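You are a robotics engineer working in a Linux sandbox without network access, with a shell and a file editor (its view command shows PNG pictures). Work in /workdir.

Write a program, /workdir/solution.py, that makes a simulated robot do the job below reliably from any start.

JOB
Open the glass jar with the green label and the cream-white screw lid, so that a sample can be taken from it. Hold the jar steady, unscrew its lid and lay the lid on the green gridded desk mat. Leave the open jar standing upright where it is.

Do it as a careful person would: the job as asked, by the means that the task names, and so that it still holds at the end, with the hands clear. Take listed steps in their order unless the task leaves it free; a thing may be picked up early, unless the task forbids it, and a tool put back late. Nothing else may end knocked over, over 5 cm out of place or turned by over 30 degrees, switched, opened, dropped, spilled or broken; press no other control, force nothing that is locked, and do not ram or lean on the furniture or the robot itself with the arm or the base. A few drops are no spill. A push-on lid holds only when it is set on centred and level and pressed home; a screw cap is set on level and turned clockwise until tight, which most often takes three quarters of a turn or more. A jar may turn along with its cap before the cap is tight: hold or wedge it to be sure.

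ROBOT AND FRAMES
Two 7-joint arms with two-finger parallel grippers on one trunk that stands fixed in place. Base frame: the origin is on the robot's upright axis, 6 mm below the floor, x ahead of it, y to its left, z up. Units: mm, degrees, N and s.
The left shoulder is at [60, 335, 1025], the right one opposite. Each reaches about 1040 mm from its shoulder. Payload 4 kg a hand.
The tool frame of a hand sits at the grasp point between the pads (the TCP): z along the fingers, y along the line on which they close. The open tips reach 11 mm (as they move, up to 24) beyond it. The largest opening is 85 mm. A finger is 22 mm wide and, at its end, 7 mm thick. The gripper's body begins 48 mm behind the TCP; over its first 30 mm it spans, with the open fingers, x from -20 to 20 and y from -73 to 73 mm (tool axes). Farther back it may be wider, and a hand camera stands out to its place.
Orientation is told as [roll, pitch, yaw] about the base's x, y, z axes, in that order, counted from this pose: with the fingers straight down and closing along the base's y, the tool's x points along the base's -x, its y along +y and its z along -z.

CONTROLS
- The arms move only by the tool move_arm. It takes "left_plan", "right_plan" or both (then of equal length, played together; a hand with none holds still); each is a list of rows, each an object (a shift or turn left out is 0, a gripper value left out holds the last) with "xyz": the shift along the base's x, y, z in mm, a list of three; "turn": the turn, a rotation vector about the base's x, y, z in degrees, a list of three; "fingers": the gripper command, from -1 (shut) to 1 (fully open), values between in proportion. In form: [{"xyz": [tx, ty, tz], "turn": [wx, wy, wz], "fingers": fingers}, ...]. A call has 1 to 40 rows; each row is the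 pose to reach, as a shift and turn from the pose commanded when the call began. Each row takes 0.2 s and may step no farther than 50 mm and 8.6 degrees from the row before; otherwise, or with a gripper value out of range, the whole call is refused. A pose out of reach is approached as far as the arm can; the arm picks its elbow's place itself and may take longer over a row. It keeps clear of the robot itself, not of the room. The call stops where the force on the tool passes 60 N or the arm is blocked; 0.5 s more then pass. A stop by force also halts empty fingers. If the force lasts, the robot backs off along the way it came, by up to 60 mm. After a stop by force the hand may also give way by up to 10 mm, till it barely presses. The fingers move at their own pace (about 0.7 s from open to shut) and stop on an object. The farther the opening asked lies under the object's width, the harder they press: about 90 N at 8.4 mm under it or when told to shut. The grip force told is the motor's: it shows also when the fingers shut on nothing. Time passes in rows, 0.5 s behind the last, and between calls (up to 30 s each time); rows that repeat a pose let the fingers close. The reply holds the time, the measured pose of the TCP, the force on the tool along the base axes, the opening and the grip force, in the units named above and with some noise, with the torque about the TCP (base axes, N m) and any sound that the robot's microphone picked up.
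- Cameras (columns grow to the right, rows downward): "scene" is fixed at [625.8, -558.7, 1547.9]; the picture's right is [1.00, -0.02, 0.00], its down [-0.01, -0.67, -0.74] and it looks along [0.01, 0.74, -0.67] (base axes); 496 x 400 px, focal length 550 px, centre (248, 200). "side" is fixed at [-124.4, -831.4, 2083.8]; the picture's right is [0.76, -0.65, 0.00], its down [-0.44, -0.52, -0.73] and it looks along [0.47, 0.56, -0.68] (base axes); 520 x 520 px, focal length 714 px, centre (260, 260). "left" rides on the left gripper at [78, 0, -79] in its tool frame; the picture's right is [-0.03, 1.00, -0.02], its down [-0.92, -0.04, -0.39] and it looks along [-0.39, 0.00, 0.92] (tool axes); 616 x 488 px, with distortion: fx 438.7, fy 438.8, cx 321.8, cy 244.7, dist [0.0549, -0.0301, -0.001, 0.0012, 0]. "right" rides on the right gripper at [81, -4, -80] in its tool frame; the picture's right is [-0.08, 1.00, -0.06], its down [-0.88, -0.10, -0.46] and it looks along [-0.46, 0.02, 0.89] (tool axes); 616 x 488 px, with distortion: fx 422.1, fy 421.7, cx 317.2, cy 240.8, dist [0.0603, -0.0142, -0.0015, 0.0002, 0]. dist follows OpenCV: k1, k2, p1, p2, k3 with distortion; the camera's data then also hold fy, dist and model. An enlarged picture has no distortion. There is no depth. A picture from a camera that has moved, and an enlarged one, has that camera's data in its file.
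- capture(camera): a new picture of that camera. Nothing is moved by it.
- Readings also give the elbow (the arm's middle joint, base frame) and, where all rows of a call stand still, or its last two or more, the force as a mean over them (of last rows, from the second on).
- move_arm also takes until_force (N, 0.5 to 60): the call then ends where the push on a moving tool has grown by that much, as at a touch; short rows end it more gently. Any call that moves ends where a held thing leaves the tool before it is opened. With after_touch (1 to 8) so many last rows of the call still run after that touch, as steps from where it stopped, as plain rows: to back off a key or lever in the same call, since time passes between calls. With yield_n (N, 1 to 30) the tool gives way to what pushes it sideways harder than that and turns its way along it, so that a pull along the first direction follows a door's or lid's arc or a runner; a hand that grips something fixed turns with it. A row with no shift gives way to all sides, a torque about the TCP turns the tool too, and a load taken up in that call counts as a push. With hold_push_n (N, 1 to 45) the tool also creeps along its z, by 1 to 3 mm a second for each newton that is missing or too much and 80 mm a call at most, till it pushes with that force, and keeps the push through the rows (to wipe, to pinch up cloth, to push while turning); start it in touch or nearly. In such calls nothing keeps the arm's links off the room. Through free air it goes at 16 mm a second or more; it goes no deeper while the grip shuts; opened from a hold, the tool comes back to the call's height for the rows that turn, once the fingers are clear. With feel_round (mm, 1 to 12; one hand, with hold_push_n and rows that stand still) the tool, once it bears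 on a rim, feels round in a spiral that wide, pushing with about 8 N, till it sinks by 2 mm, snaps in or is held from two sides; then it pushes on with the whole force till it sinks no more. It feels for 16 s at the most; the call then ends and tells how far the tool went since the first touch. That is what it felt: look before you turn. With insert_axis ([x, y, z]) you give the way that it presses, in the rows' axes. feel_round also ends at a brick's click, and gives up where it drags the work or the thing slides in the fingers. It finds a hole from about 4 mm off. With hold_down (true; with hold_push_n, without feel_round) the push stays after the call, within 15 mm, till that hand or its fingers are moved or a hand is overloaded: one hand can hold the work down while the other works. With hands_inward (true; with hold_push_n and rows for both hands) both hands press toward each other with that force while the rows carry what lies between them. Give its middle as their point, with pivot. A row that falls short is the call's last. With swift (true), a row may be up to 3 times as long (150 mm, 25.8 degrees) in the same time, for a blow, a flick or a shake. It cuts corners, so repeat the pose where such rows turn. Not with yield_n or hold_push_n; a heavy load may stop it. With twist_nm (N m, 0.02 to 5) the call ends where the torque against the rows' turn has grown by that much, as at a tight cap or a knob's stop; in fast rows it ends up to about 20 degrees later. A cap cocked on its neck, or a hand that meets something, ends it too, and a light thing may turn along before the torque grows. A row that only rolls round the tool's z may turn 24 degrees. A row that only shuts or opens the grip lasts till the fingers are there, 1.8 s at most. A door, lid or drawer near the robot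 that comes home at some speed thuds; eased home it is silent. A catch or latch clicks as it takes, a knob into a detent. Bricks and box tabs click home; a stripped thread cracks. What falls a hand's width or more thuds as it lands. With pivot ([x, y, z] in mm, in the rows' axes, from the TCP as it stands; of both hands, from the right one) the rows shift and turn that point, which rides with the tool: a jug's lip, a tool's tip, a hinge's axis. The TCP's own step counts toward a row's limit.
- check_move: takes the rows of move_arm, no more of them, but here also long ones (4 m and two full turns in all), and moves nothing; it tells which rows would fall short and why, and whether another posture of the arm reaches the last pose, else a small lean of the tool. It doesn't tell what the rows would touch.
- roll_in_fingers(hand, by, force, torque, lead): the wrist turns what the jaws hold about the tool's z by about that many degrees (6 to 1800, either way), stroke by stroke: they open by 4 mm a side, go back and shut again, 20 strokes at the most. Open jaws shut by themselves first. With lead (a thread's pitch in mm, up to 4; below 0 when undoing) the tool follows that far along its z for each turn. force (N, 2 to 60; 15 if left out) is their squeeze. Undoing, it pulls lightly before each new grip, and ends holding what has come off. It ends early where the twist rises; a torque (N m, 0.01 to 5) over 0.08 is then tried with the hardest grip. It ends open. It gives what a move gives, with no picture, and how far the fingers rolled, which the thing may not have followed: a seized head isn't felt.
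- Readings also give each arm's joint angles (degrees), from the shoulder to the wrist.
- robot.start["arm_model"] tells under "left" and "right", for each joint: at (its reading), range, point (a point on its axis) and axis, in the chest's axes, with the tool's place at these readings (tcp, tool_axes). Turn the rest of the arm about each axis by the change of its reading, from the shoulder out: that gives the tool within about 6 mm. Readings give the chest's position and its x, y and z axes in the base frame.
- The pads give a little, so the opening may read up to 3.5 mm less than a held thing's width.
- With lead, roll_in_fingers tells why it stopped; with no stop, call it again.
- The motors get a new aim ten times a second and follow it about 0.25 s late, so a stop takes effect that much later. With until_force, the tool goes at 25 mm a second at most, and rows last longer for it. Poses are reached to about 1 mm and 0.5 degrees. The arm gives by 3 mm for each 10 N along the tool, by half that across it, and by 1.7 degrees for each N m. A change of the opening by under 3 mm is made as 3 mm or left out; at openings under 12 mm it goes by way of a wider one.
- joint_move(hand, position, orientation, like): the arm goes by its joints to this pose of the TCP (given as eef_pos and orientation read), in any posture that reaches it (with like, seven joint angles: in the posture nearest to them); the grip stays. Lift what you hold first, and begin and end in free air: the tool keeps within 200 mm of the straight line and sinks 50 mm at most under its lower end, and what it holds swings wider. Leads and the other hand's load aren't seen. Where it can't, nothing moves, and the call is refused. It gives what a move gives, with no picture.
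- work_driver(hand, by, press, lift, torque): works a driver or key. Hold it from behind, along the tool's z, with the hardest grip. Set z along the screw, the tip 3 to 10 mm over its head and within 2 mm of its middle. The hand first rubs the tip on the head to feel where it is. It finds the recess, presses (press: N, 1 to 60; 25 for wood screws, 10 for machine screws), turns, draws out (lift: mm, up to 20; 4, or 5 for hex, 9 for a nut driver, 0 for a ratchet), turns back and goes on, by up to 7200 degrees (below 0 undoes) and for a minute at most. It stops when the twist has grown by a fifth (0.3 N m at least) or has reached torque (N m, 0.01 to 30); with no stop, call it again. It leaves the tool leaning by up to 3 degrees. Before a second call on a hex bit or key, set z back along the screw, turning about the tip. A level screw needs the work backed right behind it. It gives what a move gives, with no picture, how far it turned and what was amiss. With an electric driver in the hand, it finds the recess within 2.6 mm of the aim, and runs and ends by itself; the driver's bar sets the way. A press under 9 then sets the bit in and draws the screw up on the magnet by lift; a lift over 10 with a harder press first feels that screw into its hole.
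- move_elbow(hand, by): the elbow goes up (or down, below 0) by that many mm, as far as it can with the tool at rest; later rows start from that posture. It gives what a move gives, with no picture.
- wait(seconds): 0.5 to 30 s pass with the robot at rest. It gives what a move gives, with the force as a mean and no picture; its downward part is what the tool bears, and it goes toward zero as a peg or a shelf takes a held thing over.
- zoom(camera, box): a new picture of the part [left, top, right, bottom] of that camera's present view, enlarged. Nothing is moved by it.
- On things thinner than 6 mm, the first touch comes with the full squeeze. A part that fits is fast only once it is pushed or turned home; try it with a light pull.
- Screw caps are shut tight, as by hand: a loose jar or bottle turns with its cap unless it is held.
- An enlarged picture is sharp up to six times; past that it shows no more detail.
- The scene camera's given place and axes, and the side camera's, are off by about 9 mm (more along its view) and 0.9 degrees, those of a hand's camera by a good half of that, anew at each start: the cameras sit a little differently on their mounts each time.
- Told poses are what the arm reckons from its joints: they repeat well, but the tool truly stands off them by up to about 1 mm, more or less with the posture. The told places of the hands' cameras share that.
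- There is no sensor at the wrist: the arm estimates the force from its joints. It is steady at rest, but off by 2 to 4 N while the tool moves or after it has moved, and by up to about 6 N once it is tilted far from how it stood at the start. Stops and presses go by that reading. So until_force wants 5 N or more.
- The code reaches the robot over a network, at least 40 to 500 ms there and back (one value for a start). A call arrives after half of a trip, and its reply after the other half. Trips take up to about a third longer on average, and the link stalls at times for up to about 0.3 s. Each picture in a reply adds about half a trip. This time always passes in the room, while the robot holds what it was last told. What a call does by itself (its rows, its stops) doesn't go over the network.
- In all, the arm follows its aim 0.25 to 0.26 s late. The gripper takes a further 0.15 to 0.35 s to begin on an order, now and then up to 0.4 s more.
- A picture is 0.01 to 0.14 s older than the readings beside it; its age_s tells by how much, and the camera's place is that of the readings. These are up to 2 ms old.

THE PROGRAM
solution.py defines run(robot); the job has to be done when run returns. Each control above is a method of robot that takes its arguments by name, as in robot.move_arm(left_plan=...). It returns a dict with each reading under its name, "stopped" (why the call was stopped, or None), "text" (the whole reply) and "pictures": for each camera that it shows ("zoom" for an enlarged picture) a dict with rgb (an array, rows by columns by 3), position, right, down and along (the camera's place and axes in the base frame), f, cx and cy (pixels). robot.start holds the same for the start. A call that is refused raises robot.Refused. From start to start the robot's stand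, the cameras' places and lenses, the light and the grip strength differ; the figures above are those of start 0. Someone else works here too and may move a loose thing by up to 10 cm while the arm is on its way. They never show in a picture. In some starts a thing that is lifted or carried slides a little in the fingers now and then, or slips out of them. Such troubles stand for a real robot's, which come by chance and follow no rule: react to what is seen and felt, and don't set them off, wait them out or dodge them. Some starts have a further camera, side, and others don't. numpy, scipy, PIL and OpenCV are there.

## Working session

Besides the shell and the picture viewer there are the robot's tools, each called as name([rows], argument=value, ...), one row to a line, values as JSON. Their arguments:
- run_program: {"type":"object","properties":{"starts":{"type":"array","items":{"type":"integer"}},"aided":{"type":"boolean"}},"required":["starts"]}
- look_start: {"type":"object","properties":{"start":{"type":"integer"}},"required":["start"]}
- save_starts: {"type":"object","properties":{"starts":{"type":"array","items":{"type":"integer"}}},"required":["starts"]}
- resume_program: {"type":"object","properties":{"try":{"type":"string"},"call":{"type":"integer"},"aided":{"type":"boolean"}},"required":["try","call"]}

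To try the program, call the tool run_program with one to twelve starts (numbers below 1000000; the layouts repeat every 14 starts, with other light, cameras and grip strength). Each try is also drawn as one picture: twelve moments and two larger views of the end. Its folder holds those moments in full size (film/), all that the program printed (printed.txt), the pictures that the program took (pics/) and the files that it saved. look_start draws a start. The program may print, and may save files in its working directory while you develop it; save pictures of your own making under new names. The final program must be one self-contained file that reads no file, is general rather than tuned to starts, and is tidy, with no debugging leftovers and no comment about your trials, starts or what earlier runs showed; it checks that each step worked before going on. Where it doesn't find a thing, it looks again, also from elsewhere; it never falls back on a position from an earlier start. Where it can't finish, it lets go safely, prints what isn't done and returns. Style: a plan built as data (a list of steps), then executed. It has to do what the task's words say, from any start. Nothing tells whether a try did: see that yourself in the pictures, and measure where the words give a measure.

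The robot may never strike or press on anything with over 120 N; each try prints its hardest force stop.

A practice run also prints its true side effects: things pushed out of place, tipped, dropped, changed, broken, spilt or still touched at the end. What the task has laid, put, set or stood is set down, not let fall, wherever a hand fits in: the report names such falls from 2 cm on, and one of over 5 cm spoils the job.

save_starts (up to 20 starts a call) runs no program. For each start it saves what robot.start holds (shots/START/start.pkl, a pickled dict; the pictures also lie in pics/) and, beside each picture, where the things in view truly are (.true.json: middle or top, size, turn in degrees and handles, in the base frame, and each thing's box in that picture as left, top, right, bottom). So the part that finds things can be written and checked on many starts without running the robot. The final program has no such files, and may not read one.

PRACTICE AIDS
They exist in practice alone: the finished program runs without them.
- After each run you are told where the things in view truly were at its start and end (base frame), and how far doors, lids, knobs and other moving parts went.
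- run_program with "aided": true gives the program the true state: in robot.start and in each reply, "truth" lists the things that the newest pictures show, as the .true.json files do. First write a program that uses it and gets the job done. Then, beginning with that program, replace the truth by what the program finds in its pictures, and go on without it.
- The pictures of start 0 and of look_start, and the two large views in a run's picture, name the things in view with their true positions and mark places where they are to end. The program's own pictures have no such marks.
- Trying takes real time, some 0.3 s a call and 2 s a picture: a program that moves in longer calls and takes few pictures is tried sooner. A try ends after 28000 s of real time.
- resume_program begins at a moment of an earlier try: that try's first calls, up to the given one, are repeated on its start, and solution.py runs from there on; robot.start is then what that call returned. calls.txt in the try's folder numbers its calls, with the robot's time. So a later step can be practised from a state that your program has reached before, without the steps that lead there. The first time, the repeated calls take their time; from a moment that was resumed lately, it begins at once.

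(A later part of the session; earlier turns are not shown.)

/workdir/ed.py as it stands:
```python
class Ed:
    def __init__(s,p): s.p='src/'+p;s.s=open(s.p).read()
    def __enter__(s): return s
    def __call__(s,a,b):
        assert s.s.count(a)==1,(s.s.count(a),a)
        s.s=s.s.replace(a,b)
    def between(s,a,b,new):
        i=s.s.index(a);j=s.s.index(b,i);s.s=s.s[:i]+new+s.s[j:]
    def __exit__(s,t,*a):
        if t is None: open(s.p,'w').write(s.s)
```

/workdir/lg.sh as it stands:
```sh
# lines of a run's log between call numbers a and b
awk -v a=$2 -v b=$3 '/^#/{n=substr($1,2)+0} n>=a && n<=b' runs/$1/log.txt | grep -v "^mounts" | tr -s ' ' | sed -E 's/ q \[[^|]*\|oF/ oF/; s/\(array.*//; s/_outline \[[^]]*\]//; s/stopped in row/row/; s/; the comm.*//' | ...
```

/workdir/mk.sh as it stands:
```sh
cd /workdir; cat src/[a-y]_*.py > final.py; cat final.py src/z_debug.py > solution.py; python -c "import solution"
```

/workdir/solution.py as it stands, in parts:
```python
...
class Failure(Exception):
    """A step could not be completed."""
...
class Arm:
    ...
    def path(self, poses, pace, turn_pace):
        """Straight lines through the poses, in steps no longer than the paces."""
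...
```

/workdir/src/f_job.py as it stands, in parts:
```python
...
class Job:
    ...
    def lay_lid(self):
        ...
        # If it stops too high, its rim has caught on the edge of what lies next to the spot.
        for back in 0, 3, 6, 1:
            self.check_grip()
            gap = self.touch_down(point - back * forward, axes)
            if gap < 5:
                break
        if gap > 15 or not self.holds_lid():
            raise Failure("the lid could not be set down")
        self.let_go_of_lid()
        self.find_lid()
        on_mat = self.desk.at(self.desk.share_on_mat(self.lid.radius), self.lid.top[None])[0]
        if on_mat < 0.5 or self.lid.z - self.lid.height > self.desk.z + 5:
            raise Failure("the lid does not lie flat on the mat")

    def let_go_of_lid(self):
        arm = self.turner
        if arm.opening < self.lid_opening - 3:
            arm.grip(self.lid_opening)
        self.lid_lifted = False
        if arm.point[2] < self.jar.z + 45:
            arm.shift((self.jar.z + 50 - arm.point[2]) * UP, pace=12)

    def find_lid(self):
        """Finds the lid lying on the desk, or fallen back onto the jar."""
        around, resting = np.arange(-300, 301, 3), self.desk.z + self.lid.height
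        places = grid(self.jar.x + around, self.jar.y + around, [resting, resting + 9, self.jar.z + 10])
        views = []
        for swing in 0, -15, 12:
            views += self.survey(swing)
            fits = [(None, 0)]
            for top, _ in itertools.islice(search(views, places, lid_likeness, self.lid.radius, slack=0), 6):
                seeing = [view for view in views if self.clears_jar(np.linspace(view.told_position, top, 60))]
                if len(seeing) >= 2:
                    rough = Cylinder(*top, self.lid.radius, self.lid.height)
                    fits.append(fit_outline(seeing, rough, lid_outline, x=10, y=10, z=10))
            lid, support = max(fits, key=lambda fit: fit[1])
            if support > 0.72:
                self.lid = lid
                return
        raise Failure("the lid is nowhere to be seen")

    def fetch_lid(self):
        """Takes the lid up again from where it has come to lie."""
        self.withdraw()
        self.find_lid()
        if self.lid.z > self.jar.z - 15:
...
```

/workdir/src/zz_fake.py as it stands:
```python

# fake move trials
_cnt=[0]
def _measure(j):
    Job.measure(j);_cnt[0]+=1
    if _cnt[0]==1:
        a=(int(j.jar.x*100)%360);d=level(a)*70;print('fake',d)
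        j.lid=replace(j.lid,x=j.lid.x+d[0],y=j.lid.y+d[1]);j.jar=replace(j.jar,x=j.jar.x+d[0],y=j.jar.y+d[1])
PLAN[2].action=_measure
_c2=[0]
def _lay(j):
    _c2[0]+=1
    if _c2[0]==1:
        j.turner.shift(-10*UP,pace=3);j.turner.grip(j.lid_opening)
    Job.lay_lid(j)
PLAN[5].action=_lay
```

```bash
cd /workdir && cat > /tmp/e.py <<'EOF'
import sys; sys.path.insert(0,'/workdir')
from ed import Ed
with Ed('f_job.py') as rep:
    rep('''            if support > 0.72:
                self.lid = lid
                return
        raise Failure("the lid is nowhere to be seen")
''','''            if support > 0.72:
                return lid
        if support > 0.5 and self.on_jar(lid):   # a lid that sits askew on the neck fits less well
            return lid
        raise Failure("the lid is nowhere to be seen")

    def on_jar(self, lid):
        return np.linalg.norm(lid.top - self.jar.top) < lid.radius
''')
    rep('''        self.let_go_of_lid()
        self.find_lid()
''','''        self.let_go_of_lid()
        self.lid = self.find_lid()
''')
    rep('''        self.find_lid()
        if self.lid.z > self.jar.z - 15:''','''        self.lid = self.find_lid()
        if self.on_jar(self.lid):''')
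EOF
python /tmp/e.py && sh mk.sh && cat src/zz_fake.py >> solution.py; grep -n "jar.top\b\|Cylinder(" src/f_job.py | head -30; sh lg.sh 019_start104 170 215 | head -60
```

```text
37:        axes = tool_axes(arm.heading_to(self.jar.top) + swing, dip)
38:        return self.jar.top - distance * axes[:, 2], axes
42:        heading = self.turner.heading_to(self.jar.top) + swing
43:        poses = [(self.jar.top - 140 * level(heading) + 120 * UP, tool_axes(heading, 55)),
60:                self.jar = Cylinder(*top + 10 * UP, USUAL_LID_RADIUS, USUAL_JAR_HEIGHT)
78:            places = self.jar.top + grid(around, around, around[20:-20])
121:        middle = self.jar.top - 0.4 * self.jar.height * UP
150:                     (self.jar.top + 140 * backward + 60 * UP, arm.axes), pace=15)
264:        beside = points[points[:, 2] < self.jar.z + 8] - self.jar.top
351:                    rough = Cylinder(*top, self.lid.radius, self.lid.height)
361:        return np.linalg.norm(lid.top - self.jar.top) < lid.radius
376:        aside = (self.jar.top - self.lid.top) @ level(desk.rightward) > self.jar.radius + self.lid.radius
#172 255.9 l n8 [-0.9 -0.3 7.7] p [894.6 13.8 872.4] F [ 1.2 -3.7 0.9] Tz 0.35 w 73.6/0 oF [-0.2 -0.2 -3.4] ow 72.0 
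#173 256.9 l n1 [-1.2 -1. 0.3] p [893.1 12.5 873.7] F [ 1.7 -4. 0.1] Tz 0.46 w 73.6/0 oF [-0.5 -0.7 -2.6] ow 72.0 
#174 258.8 l n1 grip 59 p [893.4 13.2 873.3] F [ 1.5 -2.1 1.3] Tz 0.55 w 61.6/24 oF [-0.8 -1. -1.7] ow 72.0 
#175 262.1 l n13 [ 0. 0. 24.] p [893.2 12.6 897.4] F [-1.2 -3.3 -1. ] Tz 0.64 w 61.6/24 oF [-0.6 -1.7 -0.5] ow 72.0 
#176 263.7 l n4 [ 0. 0. -10.] p [893.1 12.6 886.7] F [ 0.7 -5. 1.3] Tz 0.51 w 61.6/23 oF [-0.7 -1.6 0.2] ow 72.0 
#177 265.2 l n1 grip 74 p [893.1 12.6 887.8] F [ 0. -4.9 0.5] Tz 0.47 w 74.1/0 oF [ 0. -1.1 0. ] ow 72.0 
 FAILURE the lid has slipped from the hand
#178 266.4 l n2 [ 0. 0. 23.7] p [893.1 12.5 911.5] F [-0.1 -2.1 -0.5] Tz 0.51 w 74.1/0 oF [-0.4 -1.3 0. ] ow 72.0 
#179 267.9 r n1 grip 85 p [891.5 3.7 811.3] F [-0.6 -1.3 -0.8] Tz 0.55 w 85.1/0 oF [-0.1 -2.6 -0.5] ow 74.1 
#180 271.3 r n13 [ -62.3 -115.9 109.2] p [ 829. -112.5 920.9] F [ 1.6 0. -2.9] Tz 0.77 w 85.1/0 oF [-0.1 -2.7 -0.4] ow 74.1 
#181 272.8 l n3 [-64.1 24.3 35. ] p [828.9 36.6 946.4] F [-0.6 -1.3 0.5] Tz 0.33 w 74.1/0 oF [ 0.1 2.4 -2.2] ow 85.1 
#182 274.4 l n3 [-64.1 24.3 35. ] p [764.5 61.4 981.1] F [-1.2 -2. 0.1] Tz 0.54 w 74.1/0 oF [ 0. 1.9 -2. ] ow 85.1 
#183 275.7 r n2 [-11. 4.8 14.4] p [ 818.3 -107.3 935.1] F [ 1.6 0.3 -1.8] Tz 0.69 w 85.1/0 oF [-1. -2.3 0.4] ow 74.1 
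#184 277.0 r n2 [-11. 4.8 14.4] p [ 807.3 -101.8 948.9] F [ 1.1 0.4 -1.9] Tz 0.45 w 85.1/0 oF [-0.9 -2.2 0.4] ow 74.1 
#185 278.1 r n2 [-11. 4.8 14.4] p [796.6 -98.5 963.3] F [-0.1 0.7 -2.3] Tz 0.13 w 85.1/0 oF [-1. -1.8 0.8] ow 74.1 
 SEARCH [892.7 10.8 870.5] 1.79
 FIT#187 lid [895.3 11.3 864.7] [62.9 16.2] moved [ 2.7 0.5 -5.8] q 0.96 err [-0.7 -0.7 1.7] [63.0, 62.0, 16.0] -121.0 0
 SEARCH [997.7 -91.2 756.7] 1.13
 FIT#187 lid [1002.2 -90. 761.5] [62.9 16.2] moved [4.5 1.2 4.8] q 0.44 err [ 106.2 -102. -101.5] [63.0, 62.0, 16.0] -121.0 0
 SEARCH [826.7 148.8 870.5] 0.81
 FIT#187 lid [823.3 143.3 872.8] [62.9 16.2] moved [-3.3 -5.5 2.4] q 0.34 err [-72.7 131.3 9.8] [63.0, 62.0, 16.0] -121.0 0
 SEARCH [967.7 127.8 870.5] 0.64
 FIT#187 lid [961.1 124.4 884.7] [62.9 16.2] moved [-6.5 -3.4 14.2] q 0.38 err [ 65.1 112.4 21.7] [63.0, 62.0, 16.0] -121.0 0
 SEARCH [985.7 -49.2 756.7] 0.49
 SEARCH [1102.7 -25.2 870.5] 0.49
 FIT#187 lid [1086. -27.4 878.8] [62.9 16.2] moved [-16.6 -2.2 8.3] q 0.43 err [190. -39.4 15.8] [63.0, 62.0, 16.0] -121.0 0
#188 280.5 r n2 [ 11. -4.7 -17.5] p [ 808. -102.2 946.2] F [-0.7 1.6 -1.9] Tz 0.08 w 85.1/0 oF [-1. -2.4 0.7] ow 74.1 
#189 281.7 r n2 [ 11. -4.7 -17.5] p [ 818.5 -106.9 929.1] F [ 0. 1.7 -1.8] Tz 0.38 w 85.1/0 oF [-0.6 -2.7 1.1] ow 74.1 
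#190 283.6 r n2 [ 11. -4.7 -17.5] p [ 829.5 -110.9 911.8] F [-0.7 0.7 -1.3] Tz 0.34 w 85.1/0 oF [-0.4 -3.1 0.8] ow 74.1 
 FIT#192 lid [895.1 11. 864.7] [62.9 16.2] moved [-0.3 -0.4 0. ] q 0.97 err [-0.9 -1. 1.7] [63.0, 62.0, 16.0] -121.0 0
#193 286.7 r n4 [ 33.1 61.1 -65. ] p [862.7 -50.5 845.9] F [ 0.1 0. -1.3] Tz 0.7 w 85.1/0 oF [-0.4 -2.9 0.9] ow 74.1 
 FIT#195 lid [895.4 10.9 864.7] [62.9 16.2] moved [ 0.3 -0. 0. ] q 0.98 err [-0.6 -1.1 1.7] [63.0, 62.0, 16.0] -121.0 0
#196 290.2 r n2 [ 14.6 26.3 -35. ] p [876.7 -24.9 810.9] F [ 0.5 -1.1 0.3] Tz 0.86 w 85.1/0 oF [-0.5 -3.1 1.3] ow 74.1 
#197 292.5 r n8 [14.3 26.4 0. ] p [890.9 2.3 810.7] F [ 1.7 2.2 -0.9] Tz 0.61 w 85.1/0 oF [-0.4 -3. 0.8] ow 74.1 
#198 295.3 r n1 grip 64 p [891.2 2. 810.6] F [ 0.8 0.6 -0.9] Tz 0.59 w 72.0/82 oF [-0.6 -3.2 0.9] ow 74.1 
 HEAD (15, 12) -52 -25
#199 296.6 l n2 [21.2 -7.4 -6.5] p [785.8 53.5 973.8] F [-1.5 -3.1 1.1] Tz 0.63 w 74.1/0 oF [ 0.5 0.4 -1. ] ow 72.0 
#200 298.3 l n2 [21.2 -7.4 -6.5] p [807.5 46.3 968. ] F [-1.5 -3.2 1.2] Tz 0.65 w 74.1/0 oF [ 0.8 0.7 -1. ] ow 72.0 
#201 299.9 l n2 [21.2 -7.4 -6.5] p [828.2 38.4 961.3] F [-1.2 -3.5 0.2] Tz 0.8 w 74.1/0 oF [ 1. 1. -0.8] ow 72.0 
#202 301.2 l n2 [21.2 -7.4 -6.5] p [849.5 30.8 954.9] F [-1.7 -3.8 0. ] Tz 0.99 w 74.1/0 oF [ 0.7 0.9 -0.9] ow 72.0 
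#203 302.5 l n2 [ 14.5 -6.2 -15.2] p [863.8 25. 939.7] F [-1.1 -4.5 1.1] Tz 0.88 w 74.1/0 oF [ 0.2 0.5 -1.1] ow 72.0 
#204 303.9 l n2 [ 14.5 -6.2 -15.2] p [878.7 19.8 924.5] F [-1.4 -4.2 0.4] Tz 0.84 w 74.1/0 oF [ 0.3 0.7 -1. ] ow 72.0 
#205 305.1 l n2 [ 14.5 -6.2 -15.2] p [893.2 12.2 909.7] F [-1.3 -4.8 1.1] Tz 0.95 w 74.1/0 oF [-0.5 0. -0.6] ow 72.0 
 FIT#207 lid [896.5 10.8 864.6] [62.9 16.2] moved [ 1.2 -0.1 -0. ] q 0.80 err [-0.5 -1.2 0.6] [63.0, 62.0, 16.0] -121.0 0
#208 306.9 l n1 grip 74 p [893.3 13.2 909.6] F [-0.3 -4.8 0.8] Tz 0.86 w 74.1/0 oF [-0.3 0. -0.6] ow 72.0 
#209 309.5 l n3 [ 1.2 -0.1 -45. ] p [894.2 12.6 864.6] F [ 0.1 -6.5 0.3] Tz 0.89 w 74.1/0 oF [-0.1 0.3 -0.6] ow 72.0 
 FIT#211 lid [895.7 10.6 864.8] [62.9 16.2] moved [-0.8 -0.2 0.2] q 0.72 err [-1.3 -1.4 1.8] [63.0, 62.0, 16.0] -121.0 0
 HEAD (50, 28) -43 -39
#212 313.1 l n8 [-1.2 -0.6 8.9] p [893.6 12.6 873.1] F [ 0. -2.9 2.7] Tz 0.44 w 74.1/0 oF [0.1 0.6 0.1] ow 72.0 
#213 314.6 l n1 grip 59 p [894. 12.8 873.5] F [ 0.9 -2.8 2.9] Tz 0.51 w 62.1/29 oF [-0.4 0. -0.9] ow 72.0 
#214 318.0 l n13 [ 0. 0. 24.] p [893.1 12. 897.2] F [ 0.4 -0.7 0.6] Tz 0.31 w 62.1/29 oF [-0.6 2.2 -7. ] ow 72.0 
 SPOT [843.5 96.3 731.5] heading -19 desk -48.7 share [99.3] 
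#215 319.9 l n4 [-26.4 42.3 0. ] p [866.4 53.9 897.9] F [-0.5 -2.5 0.9] Tz 0.57 w 62.1/29 oF [-0.5 1.9 -6.7] ow 72.0 
```

run_program(starts=[109], aided=true)

```text
start 109: the program ran to its end; ended at 318 s after 250 calls; force stops 0; side effects: none; picture: runs/020_start109/film.png
truly, at the start (base frame, mm): mayonnaise jar middle [874.0, 38.0, 816.0], turned -44.0 degrees; key case middle [645.0, 402.0, 1164.0], turned -44.0 degrees; pocket notebook middle [587.0, 289.0, 766.0], turned -48.0 degrees; pocket notebook middle [585.0, 292.0, 758.0], turned -56.0 degrees; pocket notebook middle [583.0, 295.0, 750.0], turned -64.0 degrees; coiled headphone lead middle [720.0, 479.0, 1118.0], turned -44.0 degrees; crumpled tissue middle [706.0, 329.0, 767.0], its own corners [[641.0, 359.0, 781.0], [659.0, 361.0, 750.0], [754.0, 285.0, 757.0], [756.0, 286.0, 787.0]], 28% lying open; folded glasses middle [706.0, 187.0, 764.0], turned -39.0 degrees; coiled phone lead middle [710.0, 300.0, 756.0], turned -44.0 degrees; desk thermometer middle [690.0, 130.0, 765.0], turned -53.0 degrees; felt pen middle [744.0, 477.0, 847.0], turned -51.0 degrees; pin box lid middle [794.0, 258.0, 805.0], turned -44.0 degrees; felt pen middle [762.0, 459.0, 833.0], turned -50.0 degrees; felt pen middle [731.0, 498.0, 826.0], turned -51.0 degrees; felt pen middle [769.0, 467.0, 836.0], turned -42.0 degrees; felt pen middle [749.0, 515.0, 835.0], turned -50.0 degrees
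truly, at the end (base frame, mm): mayonnaise jar middle [875.0, 39.0, 816.0], turned -43.0 degrees; keyboard space key middle [921.0, 188.0, 875.0], slid to -0.0 (shut 0.0, open 2.0); desk thermometer middle [690.0, 130.0, 765.0], turned -53.0 degrees; lid middle [812.0, 113.0, 756.0], turned -116.0 degrees; keyboard x key middle [894.0, 245.0, 875.0], slid to -0.0 (shut 0.0, open 2.0); keyboard w key middle [881.0, 257.0, 875.0], slid to -0.0 (shut 0.0, open 2.0); keyboard c key middle [907.0, 233.0, 875.0], slid to -0.0 (shut 0.0, open 2.0); keyboard v key middle [920.0, 220.0, 875.0], slid to -0.0 (shut 0.0, open 2.0); folded glasses middle [706.0, 187.0, 764.0], turned -39.0 degrees; keyboard b key middle [933.0, 208.0, 875.0], slid to -0.0 (shut 0.0, open 2.0); pin box lid middle [794.0, 258.0, 805.0], turned -44.0 degrees; keyboard n key middle [945.0, 196.0, 875.0], slid to -0.0 (shut 0.0, open 2.0); keyboard s key middle [902.0, 262.0, 875.0], slid to -0.0 (shut 0.0, open 2.0); keyboard d key middle [915.0, 249.0, 875.0], slid to -0.0 (shut 0.0, open 2.0); keyboard q key middle [890.0, 274.0, 875.0], slid to -0.0 (shut 0.0, open 2.0); keyboard f key middle [928.0, 237.0, 875.0], slid to -0.0 (shut 0.0, open 2.0)
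truly, parts that move: keyboard w key slides from 0 (shut) to 2 (open) mm: -0 at the start, -0 to -0 on the way, -0 at the end; keyboard x key slides from 0 (shut) to 2 (open) mm: -0 at the start, -0 to -0 on the way, -0 at the end; keyboard q key slides from 0 (shut) to 2 (open) mm: -0 at the start, -0 to -0 on the way, -0 at the end; keyboard space key slides from 0 (shut) to 2 (open) mm: -0 at the start, -0 to -0 on the way, -0 at the end; keyboard c key slides from 0 (shut) to 2 (open) mm: -0 at the start, -0 to -0 on the way, -0 at the end; keyboard v key slides from 0 (shut) to 2 (open) mm: -0 at the start, -0 to -0 on the way, -0 at the end; keyboard b key slides from 0 (shut) to 2 (open) mm: -0 at the start, -0 to -0 on the way, -0 at the end; keyboard n key slides from 0 (shut) to 2 (open) mm: -0 at the start, -0 to -0 on the way, -0 at the end
fake [-45.9  52.8   0. ]
Could not hold the jar steady: the jar has been moved.
Could not lay the lid on the mat: the lid has slipped from the hand.
Done: the jar stands open and its lid lies on the mat.
```

```bash
cd /workdir && sh mk.sh && awk 'length>120{print FILENAME": "FNR": "length}' final.py; python -m pyflakes final.py 2>&1 | head; wc -l final.py; cp final.py solution.py
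```

```text
python3.13: No module named pyflakes
939 final.py
```

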